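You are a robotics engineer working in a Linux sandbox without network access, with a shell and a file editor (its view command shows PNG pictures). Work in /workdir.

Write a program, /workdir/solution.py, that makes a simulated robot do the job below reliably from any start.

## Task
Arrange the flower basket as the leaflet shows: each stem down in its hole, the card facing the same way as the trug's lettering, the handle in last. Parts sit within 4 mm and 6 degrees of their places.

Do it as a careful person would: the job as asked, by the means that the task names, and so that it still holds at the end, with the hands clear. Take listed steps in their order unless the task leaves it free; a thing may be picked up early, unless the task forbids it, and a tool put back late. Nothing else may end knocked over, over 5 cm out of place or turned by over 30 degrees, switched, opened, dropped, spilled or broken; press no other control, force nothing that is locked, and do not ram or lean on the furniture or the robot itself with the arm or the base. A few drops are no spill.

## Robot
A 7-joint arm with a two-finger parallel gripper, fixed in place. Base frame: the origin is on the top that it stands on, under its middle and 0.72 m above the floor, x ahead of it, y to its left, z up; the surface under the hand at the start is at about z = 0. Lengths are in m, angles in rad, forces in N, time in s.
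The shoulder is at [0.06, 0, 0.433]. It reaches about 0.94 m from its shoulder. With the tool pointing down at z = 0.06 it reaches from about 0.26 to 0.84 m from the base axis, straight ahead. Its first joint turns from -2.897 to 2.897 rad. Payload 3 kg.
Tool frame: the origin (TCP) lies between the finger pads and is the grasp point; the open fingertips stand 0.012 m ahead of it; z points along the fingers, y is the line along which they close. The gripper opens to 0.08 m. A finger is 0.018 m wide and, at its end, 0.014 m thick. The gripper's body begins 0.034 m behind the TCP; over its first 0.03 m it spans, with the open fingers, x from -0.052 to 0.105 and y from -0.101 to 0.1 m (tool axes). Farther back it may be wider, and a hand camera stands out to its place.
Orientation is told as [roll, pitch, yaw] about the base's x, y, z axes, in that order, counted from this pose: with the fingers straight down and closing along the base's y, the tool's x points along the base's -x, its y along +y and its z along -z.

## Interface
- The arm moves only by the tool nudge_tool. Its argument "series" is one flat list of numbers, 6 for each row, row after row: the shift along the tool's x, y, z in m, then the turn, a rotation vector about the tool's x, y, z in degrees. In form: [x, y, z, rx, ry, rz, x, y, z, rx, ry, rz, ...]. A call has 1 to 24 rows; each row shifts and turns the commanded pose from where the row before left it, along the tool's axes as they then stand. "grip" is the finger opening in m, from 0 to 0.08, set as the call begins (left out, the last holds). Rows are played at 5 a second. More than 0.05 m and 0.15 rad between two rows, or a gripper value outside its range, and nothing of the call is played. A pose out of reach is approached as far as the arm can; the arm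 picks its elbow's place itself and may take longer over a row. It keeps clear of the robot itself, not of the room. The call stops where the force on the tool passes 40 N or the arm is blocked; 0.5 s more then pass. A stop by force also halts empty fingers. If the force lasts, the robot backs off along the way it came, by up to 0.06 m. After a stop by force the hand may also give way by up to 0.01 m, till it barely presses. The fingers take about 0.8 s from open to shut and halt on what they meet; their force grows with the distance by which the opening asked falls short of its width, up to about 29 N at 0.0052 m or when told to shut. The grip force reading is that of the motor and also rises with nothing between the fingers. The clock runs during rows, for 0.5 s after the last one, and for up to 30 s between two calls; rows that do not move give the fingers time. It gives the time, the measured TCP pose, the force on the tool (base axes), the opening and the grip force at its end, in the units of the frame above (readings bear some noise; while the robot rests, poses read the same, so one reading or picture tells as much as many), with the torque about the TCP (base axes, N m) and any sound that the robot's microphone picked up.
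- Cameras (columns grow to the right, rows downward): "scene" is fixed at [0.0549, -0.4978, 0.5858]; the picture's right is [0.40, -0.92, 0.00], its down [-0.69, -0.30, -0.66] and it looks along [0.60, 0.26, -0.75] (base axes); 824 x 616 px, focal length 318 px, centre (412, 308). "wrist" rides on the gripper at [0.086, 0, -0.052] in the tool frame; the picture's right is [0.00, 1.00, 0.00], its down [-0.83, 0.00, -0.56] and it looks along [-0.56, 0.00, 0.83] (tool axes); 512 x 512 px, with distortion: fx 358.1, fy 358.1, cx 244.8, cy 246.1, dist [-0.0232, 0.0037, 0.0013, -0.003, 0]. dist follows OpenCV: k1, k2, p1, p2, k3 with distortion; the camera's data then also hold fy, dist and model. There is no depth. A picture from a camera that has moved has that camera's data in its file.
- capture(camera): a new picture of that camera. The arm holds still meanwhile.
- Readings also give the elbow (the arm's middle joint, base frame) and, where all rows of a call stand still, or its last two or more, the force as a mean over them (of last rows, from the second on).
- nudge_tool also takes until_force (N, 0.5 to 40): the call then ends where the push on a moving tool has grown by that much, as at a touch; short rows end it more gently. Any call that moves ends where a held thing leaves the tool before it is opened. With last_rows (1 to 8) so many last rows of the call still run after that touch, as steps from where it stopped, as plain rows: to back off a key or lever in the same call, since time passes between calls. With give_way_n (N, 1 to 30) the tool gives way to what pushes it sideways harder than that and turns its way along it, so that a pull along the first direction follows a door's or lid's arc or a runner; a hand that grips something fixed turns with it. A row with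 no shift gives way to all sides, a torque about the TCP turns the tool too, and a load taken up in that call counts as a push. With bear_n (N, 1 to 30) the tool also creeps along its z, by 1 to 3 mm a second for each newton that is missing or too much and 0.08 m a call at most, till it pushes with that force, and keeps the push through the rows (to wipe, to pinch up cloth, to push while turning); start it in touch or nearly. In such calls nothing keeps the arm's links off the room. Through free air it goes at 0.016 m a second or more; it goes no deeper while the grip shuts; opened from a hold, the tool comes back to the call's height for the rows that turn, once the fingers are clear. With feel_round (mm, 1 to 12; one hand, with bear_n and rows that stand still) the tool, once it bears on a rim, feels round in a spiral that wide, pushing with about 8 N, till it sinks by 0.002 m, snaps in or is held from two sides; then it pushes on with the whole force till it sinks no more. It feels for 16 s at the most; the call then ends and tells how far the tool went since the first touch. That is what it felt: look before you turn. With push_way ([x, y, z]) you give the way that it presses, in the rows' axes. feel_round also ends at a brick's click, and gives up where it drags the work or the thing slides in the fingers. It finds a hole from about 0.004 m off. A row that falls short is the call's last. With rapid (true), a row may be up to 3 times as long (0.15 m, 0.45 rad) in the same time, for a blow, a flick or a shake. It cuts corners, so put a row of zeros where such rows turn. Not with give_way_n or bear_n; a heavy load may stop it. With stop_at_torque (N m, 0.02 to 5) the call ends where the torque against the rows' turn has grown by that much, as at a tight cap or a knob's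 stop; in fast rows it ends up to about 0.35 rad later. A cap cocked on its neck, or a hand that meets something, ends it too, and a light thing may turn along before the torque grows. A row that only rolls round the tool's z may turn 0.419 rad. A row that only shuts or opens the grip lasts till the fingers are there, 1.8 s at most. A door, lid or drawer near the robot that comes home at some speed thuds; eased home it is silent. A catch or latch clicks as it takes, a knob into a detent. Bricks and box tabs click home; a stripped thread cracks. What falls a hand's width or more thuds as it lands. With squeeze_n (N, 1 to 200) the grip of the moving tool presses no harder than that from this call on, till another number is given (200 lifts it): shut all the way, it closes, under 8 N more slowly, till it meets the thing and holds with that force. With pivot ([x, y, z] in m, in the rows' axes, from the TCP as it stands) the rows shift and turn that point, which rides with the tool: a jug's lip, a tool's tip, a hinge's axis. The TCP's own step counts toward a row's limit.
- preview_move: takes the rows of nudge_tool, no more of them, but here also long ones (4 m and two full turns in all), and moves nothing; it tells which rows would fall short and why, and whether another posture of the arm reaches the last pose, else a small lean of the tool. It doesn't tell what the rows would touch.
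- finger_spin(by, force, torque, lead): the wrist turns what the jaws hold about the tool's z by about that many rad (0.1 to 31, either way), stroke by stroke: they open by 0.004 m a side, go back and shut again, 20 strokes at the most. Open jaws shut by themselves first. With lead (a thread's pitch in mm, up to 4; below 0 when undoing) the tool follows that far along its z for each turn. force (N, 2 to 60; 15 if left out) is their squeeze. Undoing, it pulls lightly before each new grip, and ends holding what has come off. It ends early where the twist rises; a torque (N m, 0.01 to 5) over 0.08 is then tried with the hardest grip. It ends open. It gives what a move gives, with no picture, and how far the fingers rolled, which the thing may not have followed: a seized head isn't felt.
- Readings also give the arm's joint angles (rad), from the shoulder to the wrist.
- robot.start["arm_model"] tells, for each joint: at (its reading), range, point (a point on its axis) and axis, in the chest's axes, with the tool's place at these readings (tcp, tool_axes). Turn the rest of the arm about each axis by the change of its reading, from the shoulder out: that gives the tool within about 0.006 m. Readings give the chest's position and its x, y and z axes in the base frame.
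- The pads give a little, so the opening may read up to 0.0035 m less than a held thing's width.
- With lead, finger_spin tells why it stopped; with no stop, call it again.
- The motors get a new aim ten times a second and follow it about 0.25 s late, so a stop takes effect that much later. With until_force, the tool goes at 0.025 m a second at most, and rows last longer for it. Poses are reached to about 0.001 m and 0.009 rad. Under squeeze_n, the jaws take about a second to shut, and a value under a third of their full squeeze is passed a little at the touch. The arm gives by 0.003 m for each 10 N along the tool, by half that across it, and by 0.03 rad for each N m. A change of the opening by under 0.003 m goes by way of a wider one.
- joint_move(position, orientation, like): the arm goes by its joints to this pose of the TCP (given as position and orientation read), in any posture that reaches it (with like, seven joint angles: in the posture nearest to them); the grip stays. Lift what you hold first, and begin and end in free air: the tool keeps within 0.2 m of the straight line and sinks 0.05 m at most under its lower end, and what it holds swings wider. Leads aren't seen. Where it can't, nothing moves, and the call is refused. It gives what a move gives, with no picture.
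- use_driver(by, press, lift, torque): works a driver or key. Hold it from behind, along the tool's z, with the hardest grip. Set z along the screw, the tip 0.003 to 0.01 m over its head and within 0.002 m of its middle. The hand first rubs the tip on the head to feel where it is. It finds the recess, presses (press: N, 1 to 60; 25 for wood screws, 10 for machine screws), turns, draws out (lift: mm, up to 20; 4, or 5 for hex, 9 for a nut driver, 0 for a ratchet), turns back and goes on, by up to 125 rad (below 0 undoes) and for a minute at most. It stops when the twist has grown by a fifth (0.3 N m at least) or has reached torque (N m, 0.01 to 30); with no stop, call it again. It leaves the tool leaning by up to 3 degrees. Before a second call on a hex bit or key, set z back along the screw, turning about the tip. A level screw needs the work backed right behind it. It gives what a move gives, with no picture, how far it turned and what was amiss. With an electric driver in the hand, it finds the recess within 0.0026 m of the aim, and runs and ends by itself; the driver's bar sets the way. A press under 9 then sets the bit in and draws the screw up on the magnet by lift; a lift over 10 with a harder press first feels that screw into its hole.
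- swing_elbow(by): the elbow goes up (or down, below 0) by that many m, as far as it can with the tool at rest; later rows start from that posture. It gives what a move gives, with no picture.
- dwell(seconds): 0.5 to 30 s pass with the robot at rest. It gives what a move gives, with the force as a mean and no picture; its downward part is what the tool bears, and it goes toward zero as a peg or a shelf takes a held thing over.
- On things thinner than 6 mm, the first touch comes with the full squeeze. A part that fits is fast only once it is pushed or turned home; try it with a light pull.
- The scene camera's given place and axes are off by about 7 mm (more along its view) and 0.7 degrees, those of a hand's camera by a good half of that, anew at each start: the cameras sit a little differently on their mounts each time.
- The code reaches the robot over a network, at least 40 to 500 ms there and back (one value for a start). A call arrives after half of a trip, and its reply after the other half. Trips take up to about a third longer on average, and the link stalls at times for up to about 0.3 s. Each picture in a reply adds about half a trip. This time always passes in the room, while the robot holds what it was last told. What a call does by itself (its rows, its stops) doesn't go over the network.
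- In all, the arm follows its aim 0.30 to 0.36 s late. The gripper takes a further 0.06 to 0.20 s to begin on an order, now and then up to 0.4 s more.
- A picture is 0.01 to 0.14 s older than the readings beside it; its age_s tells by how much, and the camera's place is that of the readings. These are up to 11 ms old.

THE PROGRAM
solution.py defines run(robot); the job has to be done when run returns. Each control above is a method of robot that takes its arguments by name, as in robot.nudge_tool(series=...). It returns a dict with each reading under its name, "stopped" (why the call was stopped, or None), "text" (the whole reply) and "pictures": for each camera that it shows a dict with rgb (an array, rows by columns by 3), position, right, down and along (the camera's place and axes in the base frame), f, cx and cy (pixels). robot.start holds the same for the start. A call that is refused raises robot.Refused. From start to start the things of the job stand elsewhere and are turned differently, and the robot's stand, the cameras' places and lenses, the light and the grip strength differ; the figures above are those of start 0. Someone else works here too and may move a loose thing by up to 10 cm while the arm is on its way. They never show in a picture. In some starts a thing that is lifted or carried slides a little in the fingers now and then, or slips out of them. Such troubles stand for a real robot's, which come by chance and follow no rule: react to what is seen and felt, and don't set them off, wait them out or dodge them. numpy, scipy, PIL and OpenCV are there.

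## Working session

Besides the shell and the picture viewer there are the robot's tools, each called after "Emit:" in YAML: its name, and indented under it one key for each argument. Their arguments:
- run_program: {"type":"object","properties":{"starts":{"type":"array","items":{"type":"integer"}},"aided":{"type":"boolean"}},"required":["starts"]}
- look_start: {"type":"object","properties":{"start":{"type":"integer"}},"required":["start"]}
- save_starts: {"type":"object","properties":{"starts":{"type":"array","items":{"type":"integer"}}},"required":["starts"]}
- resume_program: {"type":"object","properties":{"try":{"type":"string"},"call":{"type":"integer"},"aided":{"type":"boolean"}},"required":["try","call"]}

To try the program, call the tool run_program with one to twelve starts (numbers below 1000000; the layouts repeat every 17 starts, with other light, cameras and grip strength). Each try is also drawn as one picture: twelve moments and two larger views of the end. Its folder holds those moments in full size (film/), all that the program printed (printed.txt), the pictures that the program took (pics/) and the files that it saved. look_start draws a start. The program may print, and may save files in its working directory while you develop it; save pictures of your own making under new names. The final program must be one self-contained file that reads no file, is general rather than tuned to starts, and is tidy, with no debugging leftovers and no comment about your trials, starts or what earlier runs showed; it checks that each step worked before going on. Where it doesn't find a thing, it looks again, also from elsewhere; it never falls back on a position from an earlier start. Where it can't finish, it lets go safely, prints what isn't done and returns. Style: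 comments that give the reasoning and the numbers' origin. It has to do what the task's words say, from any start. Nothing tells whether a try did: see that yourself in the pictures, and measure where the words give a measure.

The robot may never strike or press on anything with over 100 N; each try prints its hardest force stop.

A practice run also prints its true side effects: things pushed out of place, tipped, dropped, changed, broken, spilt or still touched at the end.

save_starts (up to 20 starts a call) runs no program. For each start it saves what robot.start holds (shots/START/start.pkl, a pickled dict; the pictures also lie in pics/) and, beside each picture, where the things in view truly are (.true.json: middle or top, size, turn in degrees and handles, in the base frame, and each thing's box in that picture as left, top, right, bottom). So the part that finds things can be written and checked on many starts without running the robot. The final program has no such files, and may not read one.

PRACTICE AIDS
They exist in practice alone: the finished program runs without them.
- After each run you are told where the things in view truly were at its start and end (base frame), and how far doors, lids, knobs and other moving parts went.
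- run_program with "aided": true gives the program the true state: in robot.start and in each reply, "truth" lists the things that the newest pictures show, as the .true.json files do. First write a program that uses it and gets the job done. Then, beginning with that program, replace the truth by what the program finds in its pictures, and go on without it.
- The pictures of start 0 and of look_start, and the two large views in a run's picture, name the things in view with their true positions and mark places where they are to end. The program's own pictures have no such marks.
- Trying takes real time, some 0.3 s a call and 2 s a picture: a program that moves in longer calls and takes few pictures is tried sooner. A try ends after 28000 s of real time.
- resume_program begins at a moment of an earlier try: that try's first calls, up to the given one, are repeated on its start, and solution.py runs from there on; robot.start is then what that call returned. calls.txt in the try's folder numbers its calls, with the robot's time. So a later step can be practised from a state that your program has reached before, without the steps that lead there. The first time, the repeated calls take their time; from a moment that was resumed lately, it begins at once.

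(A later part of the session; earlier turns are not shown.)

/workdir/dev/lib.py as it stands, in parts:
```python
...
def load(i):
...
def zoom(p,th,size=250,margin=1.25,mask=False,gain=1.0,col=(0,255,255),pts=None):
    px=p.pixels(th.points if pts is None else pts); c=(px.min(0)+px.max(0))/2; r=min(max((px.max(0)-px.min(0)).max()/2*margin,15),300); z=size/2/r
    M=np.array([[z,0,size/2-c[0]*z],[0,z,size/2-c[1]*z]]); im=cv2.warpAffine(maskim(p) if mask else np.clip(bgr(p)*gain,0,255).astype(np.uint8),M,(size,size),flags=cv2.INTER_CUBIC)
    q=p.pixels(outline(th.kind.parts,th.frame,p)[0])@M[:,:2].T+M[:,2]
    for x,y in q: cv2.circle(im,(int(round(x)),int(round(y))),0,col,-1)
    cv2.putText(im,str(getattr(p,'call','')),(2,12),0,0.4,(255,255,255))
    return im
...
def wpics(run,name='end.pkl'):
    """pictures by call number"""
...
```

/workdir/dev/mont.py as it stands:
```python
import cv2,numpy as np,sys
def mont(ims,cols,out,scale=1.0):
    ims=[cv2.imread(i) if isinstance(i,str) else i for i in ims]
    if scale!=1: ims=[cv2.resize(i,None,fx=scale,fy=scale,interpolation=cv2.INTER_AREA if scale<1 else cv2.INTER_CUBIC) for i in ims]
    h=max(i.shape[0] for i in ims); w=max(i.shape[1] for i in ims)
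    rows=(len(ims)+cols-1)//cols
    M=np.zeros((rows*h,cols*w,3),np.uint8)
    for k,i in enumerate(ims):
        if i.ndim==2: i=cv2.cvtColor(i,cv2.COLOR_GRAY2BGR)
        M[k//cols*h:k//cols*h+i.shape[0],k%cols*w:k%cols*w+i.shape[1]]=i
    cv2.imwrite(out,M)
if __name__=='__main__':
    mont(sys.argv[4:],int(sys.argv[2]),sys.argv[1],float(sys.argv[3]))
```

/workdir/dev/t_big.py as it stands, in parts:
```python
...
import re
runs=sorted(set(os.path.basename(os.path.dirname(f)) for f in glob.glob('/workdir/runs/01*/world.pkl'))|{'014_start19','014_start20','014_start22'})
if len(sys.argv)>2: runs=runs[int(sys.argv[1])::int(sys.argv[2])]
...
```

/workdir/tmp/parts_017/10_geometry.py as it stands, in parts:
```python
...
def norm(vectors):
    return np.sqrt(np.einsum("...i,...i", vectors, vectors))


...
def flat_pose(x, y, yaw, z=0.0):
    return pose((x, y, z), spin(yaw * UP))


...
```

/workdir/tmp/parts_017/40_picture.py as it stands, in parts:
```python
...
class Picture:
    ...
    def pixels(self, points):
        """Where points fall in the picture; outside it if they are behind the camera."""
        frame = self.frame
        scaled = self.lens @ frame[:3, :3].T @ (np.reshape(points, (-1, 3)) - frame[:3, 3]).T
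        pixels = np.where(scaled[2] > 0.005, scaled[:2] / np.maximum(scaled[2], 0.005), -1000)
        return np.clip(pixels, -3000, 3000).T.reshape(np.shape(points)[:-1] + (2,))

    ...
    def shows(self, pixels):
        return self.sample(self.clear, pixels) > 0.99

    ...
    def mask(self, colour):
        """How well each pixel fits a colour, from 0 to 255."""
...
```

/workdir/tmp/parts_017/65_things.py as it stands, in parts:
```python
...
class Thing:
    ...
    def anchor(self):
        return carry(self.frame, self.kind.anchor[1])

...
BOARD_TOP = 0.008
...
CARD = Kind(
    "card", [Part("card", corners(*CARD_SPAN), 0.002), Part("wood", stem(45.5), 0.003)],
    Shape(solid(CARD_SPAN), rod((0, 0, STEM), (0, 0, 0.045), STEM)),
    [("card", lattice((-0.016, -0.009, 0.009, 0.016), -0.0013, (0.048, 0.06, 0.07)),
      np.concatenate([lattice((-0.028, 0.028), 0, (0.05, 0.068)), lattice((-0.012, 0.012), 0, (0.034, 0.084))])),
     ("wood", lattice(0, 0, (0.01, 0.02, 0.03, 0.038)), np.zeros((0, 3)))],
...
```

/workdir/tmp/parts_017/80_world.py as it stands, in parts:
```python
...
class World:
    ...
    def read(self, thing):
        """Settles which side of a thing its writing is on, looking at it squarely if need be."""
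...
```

```bash
cd /workdir; cat parts/65_things.py parts/70_fit.py
```

```text
# ---------------------------------------------------------------------------------------------
# The things of the job. Their measures were taken from calibrated pictures of the hand's camera.
# ---------------------------------------------------------------------------------------------

# A convex piece of one colour; its outline is checked every spacing m and counts by trust.
Part = namedtuple("Part", "colour points spacing trust", defaults=(0.004, 1.0))


@dataclass(eq=False)
class Kind:
    name: str
    parts: list        # what a fit sees
    shape: Shape       # what the hand keeps off
    marks: list        # for a search: each a colour, points that have it, and points that do not
    anchor: tuple      # where a search begins: colours, point, and radius (None: stands flat)
    turns: np.ndarray  # the orientations that a search tries
    end_on: tuple = (1, 0, 0)  # how badly it shows from along each of its axes
    writing: tuple = None      # half length, -y and z of its line of writing
    drum: tuple = None         # a flower's head: from z, to z, radius


@dataclass(eq=False)
class Thing:
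    kind: Kind
    frame: np.ndarray

    def shape(self, frame=None):
        frame = self.frame if frame is None else frame
        boxes, balls = self.kind.shape
        return Shape([(frame @ own, half) for own, half in boxes], carry_balls(frame, balls))

    def balls(self, tool):
        """The thing as balls in a tool's axes; each box is filled with them."""
        balls = [self.kind.shape.balls[::2]]
        for frame, half in self.kind.shape.boxes:
            radius = np.clip(half.min(), 0.003, 0.01)
            inner = lattice(*[np.linspace(-each, each, int(1.2 * each / radius) + 2)
                              for each in np.maximum(half - radius, 0)])
            balls.append(np.column_stack([carry(frame, inner), np.full(len(inner), radius)]))
        return carry_balls(inverse(tool) @ self.frame, np.concatenate(balls))

    @property
    def upright(self):
        return self.frame[2, 2] > 0.7

    @property
    def anchor(self):
        return carry(self.frame, self.kind.anchor[1])

    @property
    def points(self):
        return carry(self.frame, np.concatenate([part.points for part in self.kind.parts]))

    @property
    def middle(self):
        return (self.points.min(0) + self.points.max(0)) / 2


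def lattice(xs, ys, zs):
    return np.array(list(itertools.product(*map(np.atleast_1d, (xs, ys, zs)))), float)


def corners(low, high, bevel=0.0):
    middle, half = np.add(low, high) / 2, np.subtract(high, low) / 2
    insets = bevel * (1 - np.eye(3)) if bevel else np.zeros((1, 3))
    return (middle + lattice(*[(-1, 1)] * 3) * (half - insets[:, None])).reshape(-1, 3)


def lathe(*profile, count=20):
    """Rings round the z axis, each given as (z, radius) in mm."""
    ring = heading(np.arange(count) * 2 * np.pi / count)
    return np.concatenate([z * UP + radius * ring for z, radius in profile]) / 1000


def tube(start, end, radius):
    first, second = across(unit(np.subtract(end, start)))
    ring = lathe((0, 1000 * radius), count=12)[:, :2] @ np.array([first, second])
    return np.concatenate([start + ring, end + ring])


def stem(length):
    """A flower's stem or the card's pick: 3.9 mm thick, with a round tip."""
    return lathe((0.4, 1), (2, 1.95), (length, 1.95), count=12)


def rim(half_x, half_y, z):
    """Points round a rectangle."""
    return np.concatenate([lattice(half_x * np.linspace(-0.85, 0.85, 5), (-half_y, half_y), z),
                           lattice((-half_x, half_x), half_y * np.linspace(-0.7, 0.7, 3), z)])


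def solid(*spans):
    return [box(np.eye(4), low, high) for low, high in spans]


def yaws(step, whole=360):
    return spin(np.radians(np.arange(0, whole, step))[:, None] * UP)


def leaning(step):
    """The ways in which a flat thing may stand, lie, or lean on something."""
    return np.concatenate([yaws(step, 180)] + [yaws(step) @ spin((tilt, 0, 0)) for tilt in np.radians((25, 48, 70, 90))])


STEM = 0.002

# The trug: origin under its middle, x along it, the lettering on its -y side.
TRUG_SPAN = (-0.1255, -0.0375, 0), (0.1255, 0.0375, 0.05)
TRUG = Kind("trug", [Part("blue", corners(*TRUG_SPAN))], Shape(solid(TRUG_SPAN)),
            [("blue", rim(0.118, 0.031, 0.048), rim(0.15, 0.062, 0.04))],
            (("blue", "green"), (0, 0, 0.045), None), yaws(6, 180), writing=(0.05, 0.0375, 0.026))
TRUG_FLOOR = 0.012

# The brick: origin under its middle, x along it; five holes in each of two rows.
BRICK_SPAN = (-0.1, -0.027, 0), (0.1, 0.027, 0.058)
BRICK = Kind("brick", [Part("green", corners(*BRICK_SPAN, 0.0012))], Shape(solid(BRICK_SPAN)),
             [("green", rim(0.092, 0.02, 0.05), rim(0.125, 0.052, 0.045))],
             (("green",), (0, 0, 0.05), None), yaws(6, 180))
BRICK_TOP, HOLE_PITCH, HOLE_ROW, HOLE_DEPTH = 0.058, 0.04, 0.016, 0.028

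# The two boards: origin under the middle; the flowers' one has three rails, the other three blocks.
BOARD_TOP = 0.008
BOARD_SPAN = (-0.145, -0.1, 0), (0.145, 0.1, BOARD_TOP)
RAILS = [((-half, y - 0.012, 0), (half, y + 0.012, 0.034))
         for half, y in ((0.117, -0.06), (0.117, 0.01), (0.062, 0.075))]
BLOCKS = [((x - 0.013, y - 0.013, 0), (x + 0.013, y + 0.013, 0.036))
          for x, y in ((-0.113, 0.07), (0.113, 0.07), (0, 0.023))]
RACK, BOARD = (Kind(name, [Part("wood", corners(*BOARD_SPAN), 0.008)], Shape(solid(BOARD_SPAN, *on_it)),
                    [("wood", rim(0.135, 0.09, 0.008), rim(0.165, 0.12, 0.008))],
                    (("wood", "green"), (0, 0, 0.008), None), yaws(6, 180))
               for name, on_it in (("flower board", RAILS), ("handle board", BLOCKS)))

# The leaflet: origin under the middle of its front foot, y toward the wall. It leans back.
LEAFLET_LEAN, LEAFLET_HALF, LEAFLET_HEIGHT, LEAFLET_DEPTH = 0.468, 0.21, 0.297, 0.193
SHEET, _ALONG = pose(rotation=spin((-LEAFLET_LEAN, 0, 0))), np.linspace(-0.2, 0.2, 12)
LEAFLET = Kind(
    "leaflet", [Part("pale", carry(SHEET, lattice((-LEAFLET_HALF, LEAFLET_HALF), 0, (0, LEAFLET_HEIGHT))), 0.008)],
    Shape([box(SHEET, (-LEAFLET_HALF, -0.003, 0), (LEAFLET_HALF, 0.1, LEAFLET_HEIGHT + 0.003))]),
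    [("pale", carry(SHEET, lattice(_ALONG, 0, 0.01)), lattice(_ALONG, -0.015, 0)),
     *[("pale", *(carry(SHEET, lattice(side * x, 0, (0.015, 0.035, 0.055, 0.075))) for x in (0.198, 0.235)))
       for side in (-1, 1)]],
    (("pale",), (0, 0.006, 0.012), None), yaws(2))

# The handle: origin between the tips of its legs, x along its bar, z up.
LEG_X, BAR_Z, CANE, WRAP, WRAP_HALF, BEND = 0.113, 0.195, 0.005, 0.007, 0.036, 0.06
_ANGLES = np.linspace(0, np.pi / 2, 5)
_HALF_ARCH = np.array([(LEG_X, 0, 0.028), (LEG_X, 0, 0.08), *np.column_stack(
    [LEG_X - BEND + BEND * np.cos(_ANGLES), 0 * _ANGLES, BAR_Z - BEND + BEND * np.sin(_ANGLES)]),
    (WRAP_HALF, 0, BAR_Z)])
CANES = [(a * (side, 1, 1), b * (side, 1, 1)) for side in (-1, 1) for a, b in zip(_HALF_ARCH, _HALF_ARCH[1:])]
TIPS = [(np.array((x, 0, 0)), np.array((x, 0, 0.028))) for x in (-LEG_X, LEG_X)]
_WRAP = (-WRAP_HALF, 0, BAR_Z), (WRAP_HALF, 0, BAR_Z)
HANDLE = Kind(
    "handle", [Part("purple", tube(*_WRAP, WRAP), 0.002)] + [Part("wood", tube(a, b, CANE)) for a, b in CANES],
    Shape(balls=np.concatenate([rod(*_WRAP, WRAP)] + [rod(a, b, CANE + 0.001) for a, b in CANES + TIPS])),
    [("purple", lattice(np.linspace(-0.03, 0.03, 7), 0, BAR_Z),
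      np.concatenate([lattice((-0.048, 0.048), 0, BAR_Z), lattice(0, (-0.02, 0.02), BAR_Z)])),
     ("wood", np.array([(a + b) / 2 for a, b in CANES]), lattice((-0.14, 0.14), 0, (0.1, 0.17)))],
    (("purple",), (0, 0, BAR_Z), 0.018), leaning(3), end_on=(1.5, 0, 1.5))

# The card: origin at the tip of its pick, z up, the print on its -y side.
CARD_SPAN = (-0.02, -0.0026, 0.0455), (0.02, 0, 0.074)
CARD = Kind(
    "card", [Part("card", corners(*CARD_SPAN), 0.002), Part("wood", stem(45.5), 0.003)],
    Shape(solid(CARD_SPAN), rod((0, 0, STEM), (0, 0, 0.045), STEM)),
    [("card", lattice((-0.016, -0.009, 0.009, 0.016), -0.0013, (0.048, 0.06, 0.07)),
      np.concatenate([lattice((-0.028, 0.028), 0, (0.05, 0.068)), lattice((-0.012, 0.012), 0, (0.034, 0.084))])),
     ("wood", lattice(0, 0, (0.01, 0.02, 0.03, 0.038)), np.zeros((0, 3)))],
    (("card",), (0, 0, 0.06), 0.017), leaning(6), end_on=(1.5, 0, 2), writing=(0.016, 0.0026, 0.053))

# Flowers: origin at the stem's tip, z toward the head. A search tries 1500 even directions.
_RISE = np.linspace(-0.9999, 0.9999, 1500)
_AXES = heading(np.arange(1500) * 2.39996) * np.sqrt(1 - _RISE[:, None] ** 2) + _RISE[:, None] * UP
ANY_AXIS = spin(unit(np.cross(UP, _AXES)) * np.arccos(_RISE)[:, None])


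def flower(name, colours, calyx, head, drum):
    """A flower from the (z, radius) profiles of its calyx and its head, in mm. To the touch the
    head is a drum, given as (from z, to z, radius)."""
    neck, (widest, radius) = calyx[0][0], max(head, key=lambda ring: ring[1])
    middle = (head[0][0] + head[-1][0]) / 2
    parts = [Part("green", stem(neck), 0.002),
             Part(colours[0], lathe(*head), 0.002, 0.15), Part("green", lathe(*calyx), 0.002, 0.15)]
    along = np.linspace(3, calyx[-1][0], 12)
    inner = [(z, 0.7 * r) for z, r in head[1:] if r > 0.6 * radius]
    marks = [(colours[0], lathe(*inner, count=6), lathe((widest, 1.4 * radius + 6), count=8)),
             ("green", lattice(0, 0, along / 1000), lathe((along[3], 12), (along[6], 12), count=5))]
    balls = [rod((0, 0, STEM), (0, 0, neck / 1000), STEM)]
    low, high, wide = drum
    for z, r in calyx + [(z, wide) for z in np.linspace(low + 3, high - 3, (high - low) // 6)]:
        ring = lathe((z, max(r - 3, 0)), count=int(max(1, 1.3 * (r - 3))))
        balls.append(np.column_stack([ring, np.full(len(ring), 0.003)]))
    return Kind(name, parts, Shape(balls=np.concatenate(balls)), marks,
                (colours, (0, 0, middle / 1000), max(radius, 14) / 1000), ANY_AXIS, end_on=(0, 0, 2),
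                drum=np.array(drum) / 1000)


_ROSE = ([(46.5, 4), (51, 7)], [(52.5, 8), (56, 12), (60, 14.5), (66, 14), (69.5, 10.3), (71, 4)],
         (54, 72, 15))
RED_ROSE, PINK_ROSE = flower("red rose", ("red",), *_ROSE), flower("pink rose", ("pink",), *_ROSE)
DAISY = flower("daisy", ("pale", "yellow"), [(86.5, 4.5), (93, 7)],
               [(94, 5), (97, 13), (102, 19.5), (105, 18)], (95, 108, 20))
SUNFLOWER = flower("sunflower", ("yellow",), [(120.5, 4.5), (127, 7)],
                   [(128, 7), (131, 17), (136, 26.3), (138.5, 25)], (129, 142, 27))
LAVENDER = flower("lavender", ("purple",), [(87, 2.1), (89, 2.1)],
                  [(89, 3), (93, 7.4), (103, 7.1), (112, 6.7), (121, 6.1), (130, 5.3), (138, 4.6),
                   (142.5, 2.5)], (90, 145, 7))
ROSES = (RED_ROSE, PINK_ROSE)


def lying(kind, point, yaw, floor=0.0, tip_floor=0.0):
    """A flower that lies with its head at a point and its stem trailing behind a heading; its x
    points down. With no floor for the tip it balances level on its head, as roses do."""
    low, high, radius = kind.drum
    rise = 0 if tip_floor is None else np.arctan((floor + radius - tip_floor - STEM) / (low - STEM))
    rotation = spin(yaw * UP) @ spin((0, np.pi / 2 - rise, 0))
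    head = (point[0], point[1], floor + radius * np.cos(rise) + (high - low) / 2 * np.sin(rise))
    return pose(head, rotation) @ pose((0, 0, -(low + high) / 2))


# ---------------------------------------------------------------------------------------------
# Fitting a thing's outline to pictures.
# ---------------------------------------------------------------------------------------------


def outline(parts, frame, picture):
    """Points along the outline of a thing as a picture sees it, each with a second point a
    little farther along, and with the index of its part."""
    hulls, found = [], []
    for index, part in enumerate(parts):
        points = carry(frame, part.points)
        local = (points - picture.eye) @ picture.frame[:3, :3]
        if local[:, 2].min() < 0.008:
            continue
        plane = local[:, :2] / local[:, 2:]
        order = cv2.convexHull(plane.astype(np.float32), returnPoints=False)[:, 0]
        ring = np.append(order, order[0])
        sides = np.diff(plane[ring], axis=0)
        outward = unit(sides[:, ::-1] * (1, -1))
        hulls.append((outward, (outward * plane[order]).sum(1)))
        steps = np.diff(points[ring], axis=0)
        run = np.concatenate([[0], np.cumsum(norm(steps))])
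        at = np.arange(part.spacing / 2, run[-1], part.spacing)
        side = np.searchsorted(run, at) - 1
        along = unit(steps)[side]
        found.append((points[order][side] + along * (at - run[side])[:, None], along, index))
    result = [(np.zeros((0, 3)), np.zeros((0, 3)), np.zeros(0, int))]
    for own, (points, along, index) in enumerate(found):
        local = (points - picture.eye) @ picture.frame[:3, :3]
        free = np.ones(len(points), bool)
        for outward, limits in hulls[:own] + hulls[own + 1:]:
            free &= (local[:, :2] / local[:, 2:] @ outward.T - limits).max(1) > 0.5 / picture.focal
        result.append((points[free], points[free] + 0.001 * along[free], np.full(free.sum(), index)))
    return [np.concatenate(column) for column in zip(*result)]


def edges(parts, frame, picture, reach, screens):
    """Looks across a thing's outline, by reach m or 2 pixels at least, for where its colour ends.
    Gives the outline's points, how fast each one's pixel goes outward as the point moves
    (pixels a metre), how far out the edge lies (pixels), and how sure that is (0: no edge, below
    0: behind one of the screens)."""
    points, ahead, which = outline(parts, frame, picture)
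    pixels = picture.pixels(points)
    seen = picture.shows(pixels)
    points, pixels, which = points[seen], pixels[seen], which[seen]
    if not len(points):
        return points, points, np.zeros(0), np.zeros(0)
    along = unit(picture.pixels(ahead[seen]) - pixels)
    outward = along[:, ::-1] * (1, -1)
    slopes = (picture.pixels(points[:, None] + 1e-4 * np.eye(3)) - pixels[:, None]) @ outward[..., None]
    span = np.clip(reach * picture.scale(points), 2, 30)[:, None]
    steps = np.arange(-np.ceil(span.max()) - 4, np.ceil(span.max()) + 4.1, 0.5)
    lines = pixels[:, None] + steps[:, None] * outward[:, None]
    fit = np.zeros(lines.shape[:2])
    for index in np.unique(which):
        fit[which == index] = picture.sample(picture.mask(parts[index].colour), lines[which == index])
    drop = ndimage.correlate1d(fit, np.array([1, 1, 1, 1, 1, 0, -1, -1, -1, -1, -1]) / 5)
    drop *= (np.abs(steps) <= span) & ndimage.minimum_filter1d(picture.shows(lines), 9)
    best = (drop * (1 - 0.4 * (steps / span) ** 2)).argmax(1)
    # The colour's end is only good to a pixel; the steepest change near it is good to a fifth.
    strip = sum(picture.sample(picture.rgb, lines + shift * along[:, None]) for shift in (-1, 0, 1))
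    change = (ndimage.gaussian_filter1d(np.sqrt(strip), 1.2, axis=1, order=1) ** 2).sum(-1)
    offset = steps[best]
    for width in (1.5, 1.0, 1.0):
        near = change * np.exp(-0.5 * ((steps - offset[:, None]) / width) ** 2) + 1e-12
        offset = near @ steps / near.sum(1)
    sure = ramp(drop[np.arange(len(best)), best], 0.45, 0.4)
    sure[screens.hides(picture.eye[None], points)[0]] = -1
    return points, slopes[..., 0] / 1e-4, offset, sure * np.array([part.trust for part in parts])[which]


def nudged(frame, step):
    return frame @ pose(step[:3], spin(step[3:]))


# A thing, its pictures, how far its pose may be off along and about the axes of a pivot that is
# given in its own frame, and the obstacles that may hide parts of it.
Fit = namedtuple("Fit", "thing pictures doubts pivot screens", defaults=(np.eye(4), Obstacles([])))
# The share of a thing's outline in view that was found, and the share of all that is in view.
Match = namedtuple("Match", "found in_view")
# How far from an outline its edges are looked for, round by round.
REACHES = (0.012, 0.008, 0.005, 0.003, 0.002, 0.001, 0.001)
# The doubts of a thing that stands flat at a known height, and of one that may lie any way.
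FLAT, LOOSE = (0.02, 0.02, 1e-5, 1e-5, 1e-5, 0.2), (0.01, 0.01, 0.01, 0.15, 0.15, 0.15)


def fit_outlines(jobs, reaches, camera=None):
    """Moves things, and if a camera is given its mounting error too, till outlines and edges
    agree. Returns a Match for each."""
    # The data sheet's figures for a hand's camera: 4 mm and 0.4 degrees.
    doubts = [job.doubts for job in jobs] + [(0.004,) * 3 + (0.007,) * 3] * (camera is not None)
    firmness, moved = 1 / np.concatenate(doubts) ** 2, np.zeros(6 * len(doubts))
    for reach in reaches:
        rows, offsets, sures, spans, owners = [np.zeros((0, len(moved)))], [], [], [], []
        for index, (thing, pictures, _, pivot, screens) in enumerate(jobs):
            for picture in pictures:
                points, slopes, offset, sure = edges(thing.kind.parts, thing.frame, picture, reach, screens)
                row = np.zeros((len(points), len(doubts), 6))
                riders = [(index, thing.frame @ pivot, 1)] + [(-1, picture.frame, -1)] * (camera is not None)
                for slot, frame, sign in riders:
                    turning = np.cross(points - frame[:3, 3], slopes)
                    row[:, slot] = sign * np.hstack([slopes @ frame[:3, :3], turning @ frame[:3, :3]])
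                rows.append(row.reshape(len(points), len(moved)))
                offsets += list(offset)
                sures += list(sure)
                spans += list(np.maximum(reach * picture.scale(points), 2))
                owners += [index] * len(points)
        rows, offsets, sures, spans, owners = np.concatenate(rows), *map(np.array, (offsets, sures, spans, owners))
        step = np.zeros_like(moved)
        for share in (0.6, 0.45, 0.3, 0.3):  # edges far from the others' consensus count less and less
            # Neighbouring edges err alike, so six of them count as one that is good to a pixel.
            weights = np.maximum(sures, 0) / 6 / (1 + ((offsets - rows @ step) / (share * spans)) ** 2) ** 2
            step = np.linalg.solve(rows.T * weights @ rows + np.diag(firmness),
                                   rows.T * weights @ offsets - firmness * moved)
        moved += step
        for job, own in zip(jobs, step.reshape(-1, 6)):
            job.thing.frame = nudged(job.thing.frame @ job.pivot, own) @ inverse(job.pivot)
        if camera is not None:
            camera.error = nudged(camera.error, step[-6:])
    agree = (sures > 0) & (np.abs(offsets - rows @ step) < 0.7 * spans)
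    counts = [[each[owners == index].sum() for each in (agree, sures >= 0, sures < 2)] for index in range(len(jobs))]
    return [Match(found / max(shown, 12), shown / max(total, 1)) for found, shown, total in counts]
```

```bash
cd /workdir; cat parts/40_picture.py parts/60_look.py; sed -n 1,100p parts/72_search.py
```

```text
# ---------------------------------------------------------------------------------------------
# Pictures: where their pixels look, and what colour they are.
# ---------------------------------------------------------------------------------------------

# Hue, how far it may be off, and the least and most saturation of each material, read from
# pictures with the colour cast taken out. The table and the walls stay under 0.1 of saturation.
COLOURS = {"blue": (205, 18, 0.16, 2), "green": (120, 66, 0.05, 2), "wood": (28, 13, 0.25, 0.78),
           "yellow": (44, 12, 0.62, 2), "purple": (272, 24, 0.20, 2), "pink": (334, 14, 0.20, 0.58),
           "red": (353, 11, 0.55, 2)}


def ramp(values, level, width):
    """Goes from 0 to 1 as values pass level, over width."""
    return np.clip((values - level) / width + 0.5, 0, 1)


class Camera:
    """What is learnt about one camera in this run: its colour cast and its mounting error."""

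    def __init__(self):
        self.error, self.balance = np.eye(4), None

    def learn_colours(self, rgb):
        """Takes the darker greys of a picture for the table."""
        pixels = rgb[::4, ::4].reshape(-1, 3) + 1.0
        top = pixels.max(1)
        grey = pixels[(pixels.min(1) > 0.72 * top) & (top > 30)]
        grey = grey[grey[:, 1] < 1.5 * np.percentile(grey[:, 1], 15)]
        self.balance = np.median(grey[:, 1:2] / grey, 0)


class Picture:
    """A picture with its lens's distortion taken out."""

    def __init__(self, data, camera):
        self.camera, self.focal, self.masks = camera, data["f"], {}
        self.lens = np.array([[data["f"], 0, data["cx"]], [0, data.get("fy", data["f"]), data["cy"]], [0, 0, 1]])
        axes = np.column_stack([data["right"], data["down"], data["along"]])
        self.given = pose(data["position"], Rotation.from_matrix(axes).as_matrix())
        rgb = np.ascontiguousarray(data["rgb"], np.uint8)
        source = cv2.initUndistortRectifyMap(self.lens, np.array(data.get("dist", np.zeros(5)), float),
                                             None, self.lens, rgb.shape[1::-1], cv2.CV_32FC1)
        self.rgb = cv2.remap(rgb, *source, cv2.INTER_CUBIC, borderMode=cv2.BORDER_REPLICATE)
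        self.clear = np.full(rgb.shape[:2], 255, np.uint8)  # 0 where the fingers are
        if camera.balance is None:
            camera.learn_colours(self.rgb)

    @property
    def frame(self):
        return self.given @ self.camera.error

    @property
    def eye(self):
        return self.frame[:3, 3]

    def pixels(self, points):
        """Where points fall in the picture; outside it if they are behind the camera."""
        frame = self.frame
        scaled = self.lens @ frame[:3, :3].T @ (np.reshape(points, (-1, 3)) - frame[:3, 3]).T
        pixels = np.where(scaled[2] > 0.005, scaled[:2] / np.maximum(scaled[2], 0.005), -1000)
        return np.clip(pixels, -3000, 3000).T.reshape(np.shape(points)[:-1] + (2,))

    def rays(self, pixels):
        scaled = np.column_stack([pixels, np.ones(len(pixels))])
        return unit(scaled @ np.linalg.inv(self.lens).T) @ self.frame[:3, :3].T

    def scale(self, points):
        """Pixels to a metre at these points."""
        return self.focal / np.maximum((points - self.eye) @ self.frame[:3, 2], 0.01)

    def blank(self, points):
        """Leaves out the part of the picture that a convex body covers, with 4 pixels to spare."""
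        along = self.frame[:3, 2]
        ahead = points + np.maximum(0.01 - (points - self.eye) @ along, 0)[:, None] * along
        hull = cv2.convexHull(self.pixels(ahead).round().astype(np.int32))
        cv2.fillConvexPoly(self.clear, hull, 0)
        cv2.polylines(self.clear, [hull], True, 0, 8)

    def shows(self, pixels):
        return self.sample(self.clear, pixels) > 0.99

    @staticmethod
    def sample(image, pixels):
        """An image's values between its pixels, with 255 as 1; 0 outside it."""
        count = pixels.size // 2
        rows = np.zeros((count // 4096 + 1, min(count + 1, 4096), 2), np.float32)  # remap's size limit
        rows.reshape(-1, 2)[:count] = pixels.reshape(-1, 2)
        values = cv2.remap(image, rows, None, cv2.INTER_LINEAR).reshape(-1, *image.shape[2:])
        return values[:count].reshape(pixels.shape[:-1] + image.shape[2:]) / np.float32(255)

    def balanced(self):
        """The picture without its colour cast, smoothed just enough to quiet the grain."""
        return cv2.GaussianBlur(self.rgb * self.camera.balance.astype(np.float32), (0, 0), 0.7) + 3

    def mask(self, colour):
        """How well each pixel fits a colour, from 0 to 255."""
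        if not self.masks:
            rgb = self.balanced()
            hue, saturation, value = cv2.split(cv2.cvtColor(rgb, cv2.COLOR_RGB2HSV))
            fits = {name: ramp(-np.abs((hue - middle + 180) % 360 - 180), -off, 6)
                    * ramp(saturation, least, 0.1) * ramp(-saturation, -most, 0.1)
                    for name, (middle, off, least, most) in COLOURS.items()}
            # A thin stem blurs into its ground. Grey, wood and the trug's blue all have their
            # green halfway between their red and blue, so any more than that is the stem's.
            fits["green"] *= ramp(1 - (rgb[..., 0] + rgb[..., 2]) / (2 * rgb[..., 1]), 0.11, 0.1)
            # The light varies more than twofold over the table, so paper and petals are told by
            # being greyish and brighter than what is round them, or by lying on wood. In the shade
            # the card takes on the board's colour, up to a saturation of 0.31; wood's is over 0.4.
            around = cv2.blur(cv2.erode(cv2.blur(value, (7, 7)), np.ones((15, 15))), (51, 51))
            bright = ramp(value / around + 0.5 * cv2.blur(fits["wood"], (41, 41)), 1.5, 0.3)
            for name, most in (("pale", 0.3), ("card", 0.355)):
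                fits[name] = bright * ramp(-saturation, -most, 0.07) * (1 - fits["blue"]) * (1 - fits["green"])
            self.masks = {name: (255 * fit).astype(np.uint8) for name, fit in fits.items()}
        return self.masks[colour]


# ---------------------------------------------------------------------------------------------
# Looking: bringing the hand's camera to where it sees a place.
# ---------------------------------------------------------------------------------------------


class Eyes:
    """Takes pictures, and keeps those of the hand's camera."""

    def __init__(self, robot, arm):
        self.robot, self.arm, self.pictures = robot, arm, []
        self.wrist, self.scene = Camera(), Camera()
        self.held = []  # the convex parts of what the hand holds, in the tool's axes
        self.first = Picture(robot.start["pictures"]["wrist"], Camera())
        self.mount = inverse(arm.tool) @ self.first.given

    def in_view(self, tool, points):
        """The share of some points that the hand's camera would have in view at a pose."""
        moved = carry(self.first.given @ inverse(tool @ self.mount), points)
        return self.first.shows(self.first.pixels(moved)).mean()

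    def overview(self):
        return Picture(self.robot.capture(camera="scene")["pictures"]["scene"], self.scene)

    def shoot(self):
        return Picture(self.robot.capture(camera="wrist")["pictures"]["wrist"], self.wrist)

    def keep(self, picture):
        """Keeps the picture just taken as one of the table: the fingers and what they hold are left out."""
        fingers = [corners(middle - half, middle + half) for middle, half, _ in zip(*hand_boxes(self.arm.width, body=False))]
        for points in fingers + self.held:
            picture.blank(carry(self.arm.tool, points))
        self.pictures.append(picture)
        return picture

    def snap(self):
        return self.keep(self.shoot())

    def look(self, target, directions, costs, distances, obstacles, height):
        """A picture of target from one of the directions, each with its cost, and from one of the
        distances, the first being best; None if the arm gets to none of them."""
        eyes = target + np.multiply.outer(distances, directions).reshape(-1, 3)
        cost = np.add.outer(0.25 * np.arange(len(distances)), costs).ravel()
        along = unit(target - eyes)
        right = unit(np.cross(along, (0.6, 0.8, 0.01)))
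        axes = np.stack([right, np.cross(along, right), along], -1)
        rolls = spin(np.arange(12)[:, None] * np.pi / 6 * UP)
        tools = (pose(eyes[:, None], axes[:, None] @ rolls) @ inverse(self.mount)).reshape(-1, 4, 4)
        # Poses with the fingers pointing down are the easiest on the arm's wrist.
        cost = np.repeat(cost, len(rolls)) + 0.5 * (1 + tools[:, 2, 2]) \
            + 0.05 * gap_between(self.arm.aim, tools)[1]
        return self.snap() if self.arm.go_to_any(tools, cost, obstacles, height) else None


# ---------------------------------------------------------------------------------------------
# Searching pictures for a kind of thing.
# ---------------------------------------------------------------------------------------------


def evidence(pictures, colour, points):
    """How well points fit a colour, over the pictures that show them; near ones count more."""
    total, count = np.zeros(points.shape[:-1]), np.zeros(points.shape[:-1])
    for picture in pictures:
        pixels = picture.pixels(points)
        weight = picture.sample(picture.clear, pixels) * np.minimum(picture.scale(points) / 700, 2)
        total += weight * picture.sample(picture.mask(colour), pixels)
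        count += weight
    # What one picture alone shows is less sure than what several agree on.
    return (total + 0.05) / (count + 0.25)


def score(kind, frames, pictures):
    """Near 1 for a pose that fits the pictures well; near 0 if any of the marks does not."""
    total = 1.0
    for colour, inner, outer in kind.marks:
        fit = evidence(pictures, colour, carry(frames, np.concatenate([inner, outer])))
        spilt = fit[..., len(inner):].sum(-1) / max(len(outer), 1)
        total *= np.maximum(fit[..., :len(inner)].mean(-1) - spilt, 0) + 0.02
    return total ** (1 / len(kind.marks))


def showing(pictures, point, within=0.9):
    """The pictures that have a point in view, nearest first."""
    near = [each for each in pictures if each.shows(each.pixels(point)) and norm(each.eye - point) < within]
    return sorted(near, key=lambda each: norm(each.eye - point))


def climb(kind, frame, pictures):
    """The best pose near a frame and its score, by random trials in ever smaller steps."""
    chance, anchor = np.random.default_rng(0), pose(kind.anchor[1])
    steps = (0.003,) * 3 + (0.06,) * 3 if kind.anchor[2] else (0.006, 0.006, 0, 0, 0, 0.04)
    for size in (1, 1, 0.7, 0.5, 0.35, 0.25):
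        trials = chance.normal(size=(120, 6)) * steps * size
        trials[0] = 0
        frames = frame @ anchor @ pose(trials[:, :3], spin(trials[:, 3:])) @ inverse(anchor)
        scores = score(kind, frames, pictures)
        frame = frames[scores.argmax()]
    return scores.max(), frame


def blob_seeds(kind, pictures, possible):
    """Places where several pictures agree on a patch of the anchor's colour and size."""
    colours, anchor, radius = kind.anchor
    heights, found = np.arange(0.005, anchor[2] + 0.06, 0.005), [np.zeros((0, 3))]
    for picture, colour in itertools.product(pictures, colours):
        patches = cv2.morphologyEx(picture.mask(colour) & picture.clear, cv2.MORPH_CLOSE, disc(2))
        _, _, stats, middles = cv2.connectedComponentsWithStats((patches > 127).astype(np.uint8))
        for area, ray in zip(stats[1:, 4], picture.rays(middles[1:])):
            if ray[2] < -0.3 and area > 12:
                places = picture.eye + ray * ((heights - picture.eye[2]) / ray[2])[:, None]
                size = area / (np.pi * (radius * picture.scale(places)) ** 2)
                found.append(places[(size > 0.04) & (size < 5)])
    places = np.concatenate(found)
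    places = places[possible(places)]
    probes = places[:, None] + np.concatenate([0.3 * radius * cone(1.5, count=4), 2.2 * radius * cone(1.5, count=8)])
    fit = sum(evidence(pictures, colour, probes) for colour in colours)
    # Something of the same colour may lie close by on one side.
    return best_apart(places, fit[:, :4].mean(1) - np.sort(fit[:, 4:])[:, :6].mean(1), 0.2, 0.022, 14)


def best_apart(places, scores, level, apart, most):
    """The best-scoring places, no two of them nearer than apart."""
    chosen, scores = [], scores.copy()
    while len(chosen) < most and scores.max(initial=0) > level:
        chosen.append(places[scores.argmax()])
        scores[norm(places - chosen[-1]) < apart] = 0
    return chosen


def search(kind, pictures, possible):
    """Things of a kind that the pictures show, each with its score, best first."""
    colours, anchor, radius = kind.anchor
    if radius:
        groups = [seed[None] for seed in blob_seeds(kind, pictures, possible)]
    else:
        # A big thing stands flat: try it on every second cell that has its colour on it or next to it.
        places = GROUND + anchor[2] * UP
        coloured = ndimage.binary_dilation(sum(evidence(pictures, colour, places) for colour in colours) > 0.5)
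        places = places[::2, ::2][coloured[::2, ::2]]
        places = places[possible(places)]
        if not len(places):
            return []
        rough = replace(kind, marks=[(colour, inner[::2], outer[::2]) for colour, inner, outer in kind.marks])
        scores = np.max([score(rough, pose(places - turn @ anchor, turn), pictures)
                         for turn in kind.turns[::2]], 0)
        groups = [places[norm(places - seed) < 0.03] for seed in best_apart(places, scores, 0.2, 0.06, 5)]
    found = []
    for places in groups:
        near = showing(pictures, places[0])[:6]
        frames = pose(places[:, None] - kind.turns @ anchor, kind.turns).reshape(-1, 4, 4)
        frames = frames[frames[:, 2, 3] > -0.006]
        if near and len(frames):
```

```bash
cd /workdir; export OMP_NUM_THREADS=1; cat > tmp/v1.py <<'E'
exec(open('/workdir/dev/lib.py').read())
P,W=wpics('017_start40','world.pkl')
t=[t for t in W['truth'] if 'card' in t['name']][0]; print(t)
th=Thing(CARD,flat_pose(*t['centre'][:2],np.radians(t['yaw']),BOARD_TOP))
L=[p for c,p in P.items() if c<140 and p.shows(p.pixels(th.anchor[None]))[0] and norm(p.eye-th.anchor)<0.45]
print([(p.call,round(float(norm(p.eye-th.anchor)),2)) for p in L])
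ims=[zoom(p,th,230,1.6) for p in L[:7]]; ms=[]
for p in L[:7]:
    px=p.pixels(th.points); c=(px.min(0)+px.max(0))/2; r=max((px.max(0)-px.min(0)).max()/2*1.6,15); z=115/r
    M=np.array([[z,0,115-c[0]*z],[0,z,115-c[1]*z]]); ms.append(cv2.cvtColor(cv2.warpAffine(p.mask('card').astype(np.uint8),M,(230,230)),cv2.COLOR_GRAY2BGR))
cv2.imwrite('tmp/v1.png',np.vstack([np.hstack(ims),np.hstack(ms)]))
E
python3 -W ignore tmp/v1.py
```

```text
{'name': 'greeting card pick', 'centre': [0.121, -0.236, 0.045], 'size': [0.04, 0.005, 0.074], 'yaw': -136.0, 'tilt': 2, 'foot_top_z': [0.008, 0.082]}
[(25, 0.33), (27, 0.32), (30, 0.3), (33, 0.3), (35, 0.3), (38, 0.3), (93, 0.28), (97, 0.32), (99, 0.29), (104, 0.3)]
```

View /workdir/tmp/v1.png

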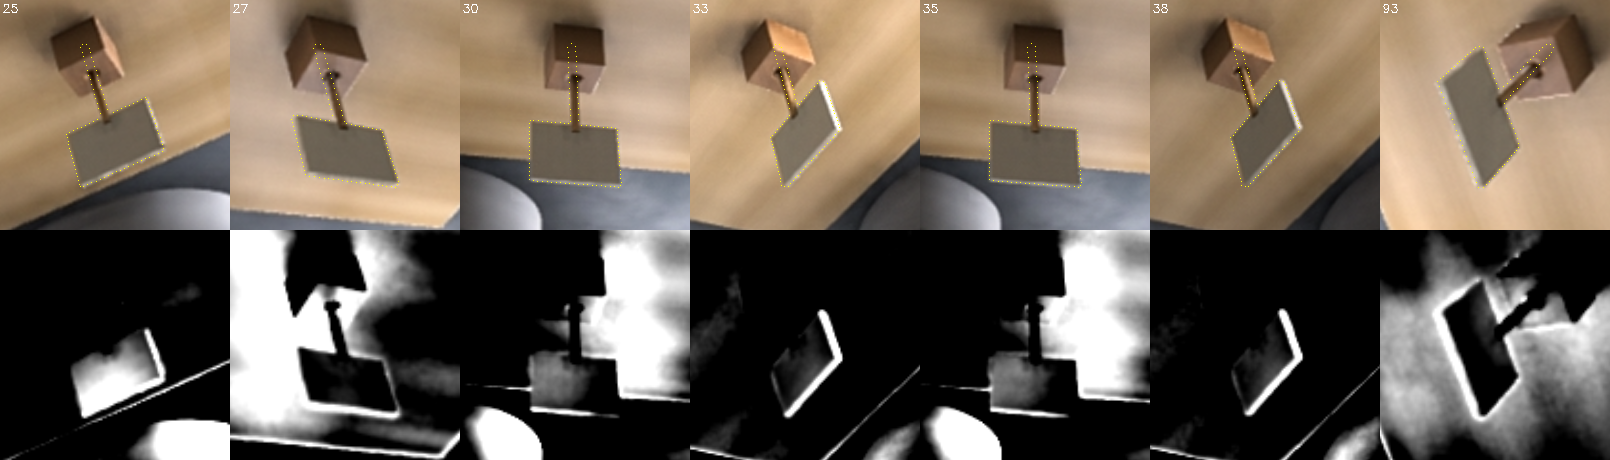

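```bash
cd /workdir; export OMP_NUM_THREADS=1; ls runs/*/world.pkl | tr '\n' ' ' | sed 's/runs\///g; s/\/world.pkl//g'; echo; sed -n 100,160p parts/72_search.py; cat parts/88_gauge.py; python3 - <<'E'
import json,glob
for k in range(17):
    T={}
    for f in glob.glob(f'/workdir/shots/{k}/pics/*.true.json'):
        d=json.load(open(f)); d=d if isinstance(d,list) else d.get('things',d)
        for t in d: T[t['name']]=t
    c=[t for n,t in T.items() if 'card' in n]; h=[t for n,t in T.items() if 'cane' in n]
    print(k,[ (t['yaw'],t.get('tilt')) for t in c+h])
E
```

```text
010_start11 010_start13 010_start16 011_start0 011_start1 011_start10 011_start12 011_start2 011_start3 011_start4 011_start5 011_start6 011_start7 011_start8 011_start9 014_start17 014_start21 014_start23 014_start24 014_start25 014_start26 014_start27 014_start28 014_start35 015_start19 015_start20 015_start22 017_start36 017_start37 017_start38 017_start39 017_start40 017_start41 017_start42 017_start43 017_start48 017_start49 017_start50 
        if near and len(frames):
            fit, frame = climb(kind, frames[score(kind, frames, near).argmax()], near)
            found.append((fit, Thing(kind, frame)))
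    chosen = []
    for fit, thing in sorted(found, key=lambda each: -each[0]):
        if all(norm(thing.anchor - other.anchor) > 1.5 * (radius or 0.08) for _, other in chosen):
            chosen.append((fit, thing))
    return chosen


def search_leaflet(pictures, others):
    """The leaflet's likeliest pose and its score. It has the other things just in front of it, the
    first of them within 0.5 m. Only its margin is blank, so it takes every cell to find it."""
    near = GROUND[norm(GROUND - others[0]) < 0.5]
    places = near[evidence(pictures, "pale", near + 0.01 * UP) > 0.3]
    frames = pose(places[:, None], LEAFLET.turns).reshape(-1, 4, 4)
    frames = frames[(carry(inverse(frames), others)[..., 1] < 0).all(1)]
    if not len(frames):
        return []
    fit, frame = climb(LEAFLET, frames[score(LEAFLET, frames, pictures).argmax()], pictures)
    return [(fit, Thing(LEAFLET, frame))]


def tell_board(board, pictures):
    """Settles which board it is and which way round: rails and blocks are of a redder wood."""
    grid = lattice(np.linspace(-0.13, 0.13, 27), np.linspace(-0.09, 0.09, 37), 0.032)
    red, count = np.zeros(len(grid)), np.full(len(grid), 1e-6)
    for picture in showing(pictures, board.frame[:3, 3], 0.65):
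        pixels = picture.pixels(carry(board.frame, grid))
        r, g, b = picture.sample(picture.balanced(), pixels).T
        weight = picture.shows(pixels) * picture.sample(picture.mask("wood"), pixels)
        red += weight * np.clip((r - g) / np.maximum(r - b, 1e-3), 0, 1)
        count += weight
    seen = count > 0.5
    red = red[seen] / count[seen] - np.mean(red[seen] / count[seen])
    fits = []
    for kind, turn in itertools.product((RACK, BOARD), (np.eye(4), HALF_TURN)):
        raised = Obstacles([Thing(kind, turn).shape()]).point_gap(grid[seen]) < 0
        fits.append((unit(red) @ unit(raised - raised.mean()), kind, board.frame @ turn))
    fit, board.kind, board.frame = max(fits, key=lambda each: each[0])
    return fit


def tell_front(thing, pictures):
    """Turns a thing's frame so that its writing is on the -y side; tells whether the pictures
    settle that. From one 2 mm to the next along a line of writing the shade changes by 7 % or
    more, on a blank side by under 3 %."""
    (half, depth, height), votes = thing.kind.writing, []
    line = lattice(np.arange(-half, half, 0.002), -depth, height + np.linspace(-0.004, 0.004, 5))
    for sign, frame in ((1, thing.frame), (-1, thing.frame @ HALF_TURN)):
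        points = carry(frame, line)
        for picture in pictures:
            pixels = picture.pixels(points)
            facing = -frame[:3, 1] @ unit(picture.eye - points[0]) * picture.scale(points[0])
            if facing > 550 and picture.shows(pixels).all():
                shade = np.log(picture.sample(picture.balanced(), pixels).sum(1)).reshape(-1, 5)
                change = np.median(np.abs(np.diff(shade, axis=0)).max(1))
                votes.append(sign * np.clip((change - 0.045) / 0.03, -0.5, 1))
    if sum(votes) < 0:
        thing.frame = thing.frame @ HALF_TURN
    return abs(sum(votes)) > 0.4


# ---------------------------------------------------------------------------------------------
# Gauging: how a thing sits in the fingers. The pads leave it free to slide in their plane and to
# turn about the line between them. The pivot is the gripped point with the tool's axes.
# ---------------------------------------------------------------------------------------------


def gauge_rigid(thing, pivot, picture, fingers):
    """The frame of a held brick, card or handle, and whether the picture tells it."""

    def fitted(start, doubts):
        seen = Thing(thing.kind, start)
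        match, = fit_outlines([Fit(seen, [picture], doubts, pivot, fingers)], REACHES[2:])
        return match.found + 0.5 * score(thing.kind, seen.frame, [picture]), match.found, seen.frame

    best = fitted(thing.frame, (0.001, 0.0005, 0.001, 0.03, 0.03, 0.03))
    if best[1] < 0.5:
        slides = lattice(np.linspace(-0.012, 0.012, 7), 0, np.linspace(-0.012, 0.012, 7))
        turns = np.linspace(-0.8, 0.8, 65)
        trials = pose(slides[:, None], spin(turns[:, None] * (0, 1, 0))).reshape(-1, 4, 4)
        frames = thing.frame @ pivot @ trials @ inverse(pivot)
        unlikely = (8 * norm(slides)[:, None] + 0.1 * np.abs(turns)).ravel()
        other = fitted(frames[(score(thing.kind, frames, [picture]) - unlikely).argmax()],
                       (0.003, 0.0005, 0.003, 0.04, 0.08, 0.04))
        note("gauge other", best[:2], other[:2])
        best = other if other[0] > best[0] + 0.3 else best
    note("gauge rigid", best[0], best[1])
    return (best[2], True) if best[1] > 0.25 else (thing.frame, False)


def stem_ends(flower, side, picture):
    """Looks along a flower's stem for its tip and its neck. Yields those that show, each as a point
    in the flower's frame, the picture's row that it is at, and how many rows that may be off."""
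    stalk, head = flower.kind.parts[:2]
    zs = np.arange(-0.05, 0.14, 0.00025)
    across_it = np.linspace(-0.003, 0.003, 13)[:, None] * side
    pixels = picture.pixels(carry(flower.frame, zs[:, None] * UP)[:, None] + across_it)
    # Glints wash out the stem's colour, but it stays greener than what is on both sides of it.
    red, green, blue = np.log(ndimage.uniform_filter(picture.sample(picture.rgb, pixels), (7, 2, 1)) + 0.02).T
    tint, greens = green - (red + blue) / 2, picture.sample(picture.mask("green"), pixels)
    thin = ramp(tint[6] - np.maximum(tint[1], tint[12]), 0.045, 0.05)
    thick = np.maximum(greens[:, [2, 10]].mean(1), picture.sample(picture.mask(head.colour), pixels[:, 6]))
    shown = picture.shows(pixels[:, 6])
    off_green = shown & (greens[:, [0, 12]].max(1) < 0.5)
    # Blur puts the tip 0.6 mm farther out, and the round calyx the neck as much farther in.
    for z, signs, clear, length, within, doubt in (
            (-0.0006, thin, off_green, 32, 0.05, 2),
            (stalk.points[:, 2].max() + 0.0006, thick, shown, 16, 0.012, 4)):
        rise = ndimage.correlate1d(signs, np.repeat([-1, 0, 1], (length, 1, length)) / length)
        rise *= ndimage.minimum_filter1d(clear, length) * np.sqrt(np.maximum(1 - ((zs - z) / within) ** 2, 0))
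        note("stem end", z, 1000 * (zs[rise.argmax()] - z), rise.max())
        if rise.max() > 0.55:
            yield z * UP, pixels[rise.argmax(), 6, 1], doubt


def gauge_flower(flower, pivot, picture, fingers):
    """The frame of a held flower, and whether its tip shows. In the shut fingers it looks pressed to
    55 % of its width. Its outline tells how it lies between them, and the ends of its stem how it
    has slid and turned."""
    flatten = pivot @ np.diag([1, 0.55, 1, 1]) @ inverse(pivot)
    parts = [part._replace(points=carry(flatten, part.points)) for part in flower.kind.parts]
    seen = Thing(replace(flower.kind, parts=parts), flower.frame)
    fit_outlines([Fit(seen, [picture], (1e-5, 0.0005, 1e-5, 0.03, 1e-5, 0.03), pivot, fingers)], REACHES[2:])
    slides, turns, _ = lattice(np.arange(-0.008, 0.0081, 0.0004), np.arange(-0.5, 0.5, 0.002), 0).T
    trials = pose(slides[:, None] * pivot[2, :3], spin(turns[:, None] * (0, 1, 0)))
    frames = seen.frame @ pivot @ trials @ inverse(pivot)
    # The squeeze pushes a head up to 3 mm along its stem; turns are rare, but may be large.
    costs = 2 * np.log1p((slides / 0.003) ** 2) + 1.5 * np.log1p((turns / 0.015) ** 2)
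    ends = list(stem_ends(seen, seen.frame[:3, :3] @ pivot[:3, 1], picture))
    for point, row, doubt in ends:
        costs += ((picture.pixels(carry(frames, point))[:, 1] - row) / doubt) ** 2 / 2
    return frames[costs.argmin()], any(point[2] < 0 for point, _, _ in ends)
0 [(-72.0, 2), (-72.0, 0)]
1 [(-74.0, 2), (-74.0, 0)]
2 [(-94.0, 2), (-94.0, 0)]
3 [(-71.0, 2), (-71.0, 0)]
4 [(-29.0, 2), (-29.0, 0)]
5 [(-71.0, 2), (-71.0, 0)]
6 [(-136.0, 2), (-136.0, 0)]
7 [(-104.0, 2), (-104.0, 0)]
8 [(-102.0, 2), (-102.0, 0)]
9 [(-147.0, 2), (-147.0, 0)]
10 [(13.0, 2), (13.0, 0)]
11 [(-117.0, 2), (-117.0, 0)]
12 [(-79.0, 2), (-79.0, 0)]
13 [(-115.0, 2), (-115.0, 0)]
14 [(-139.0, 2), (-139.0, 0)]
15 [(-82.0, 2), (-82.0, 0)]
16 [(-105.0, 2), (-105.0, 0)]
```

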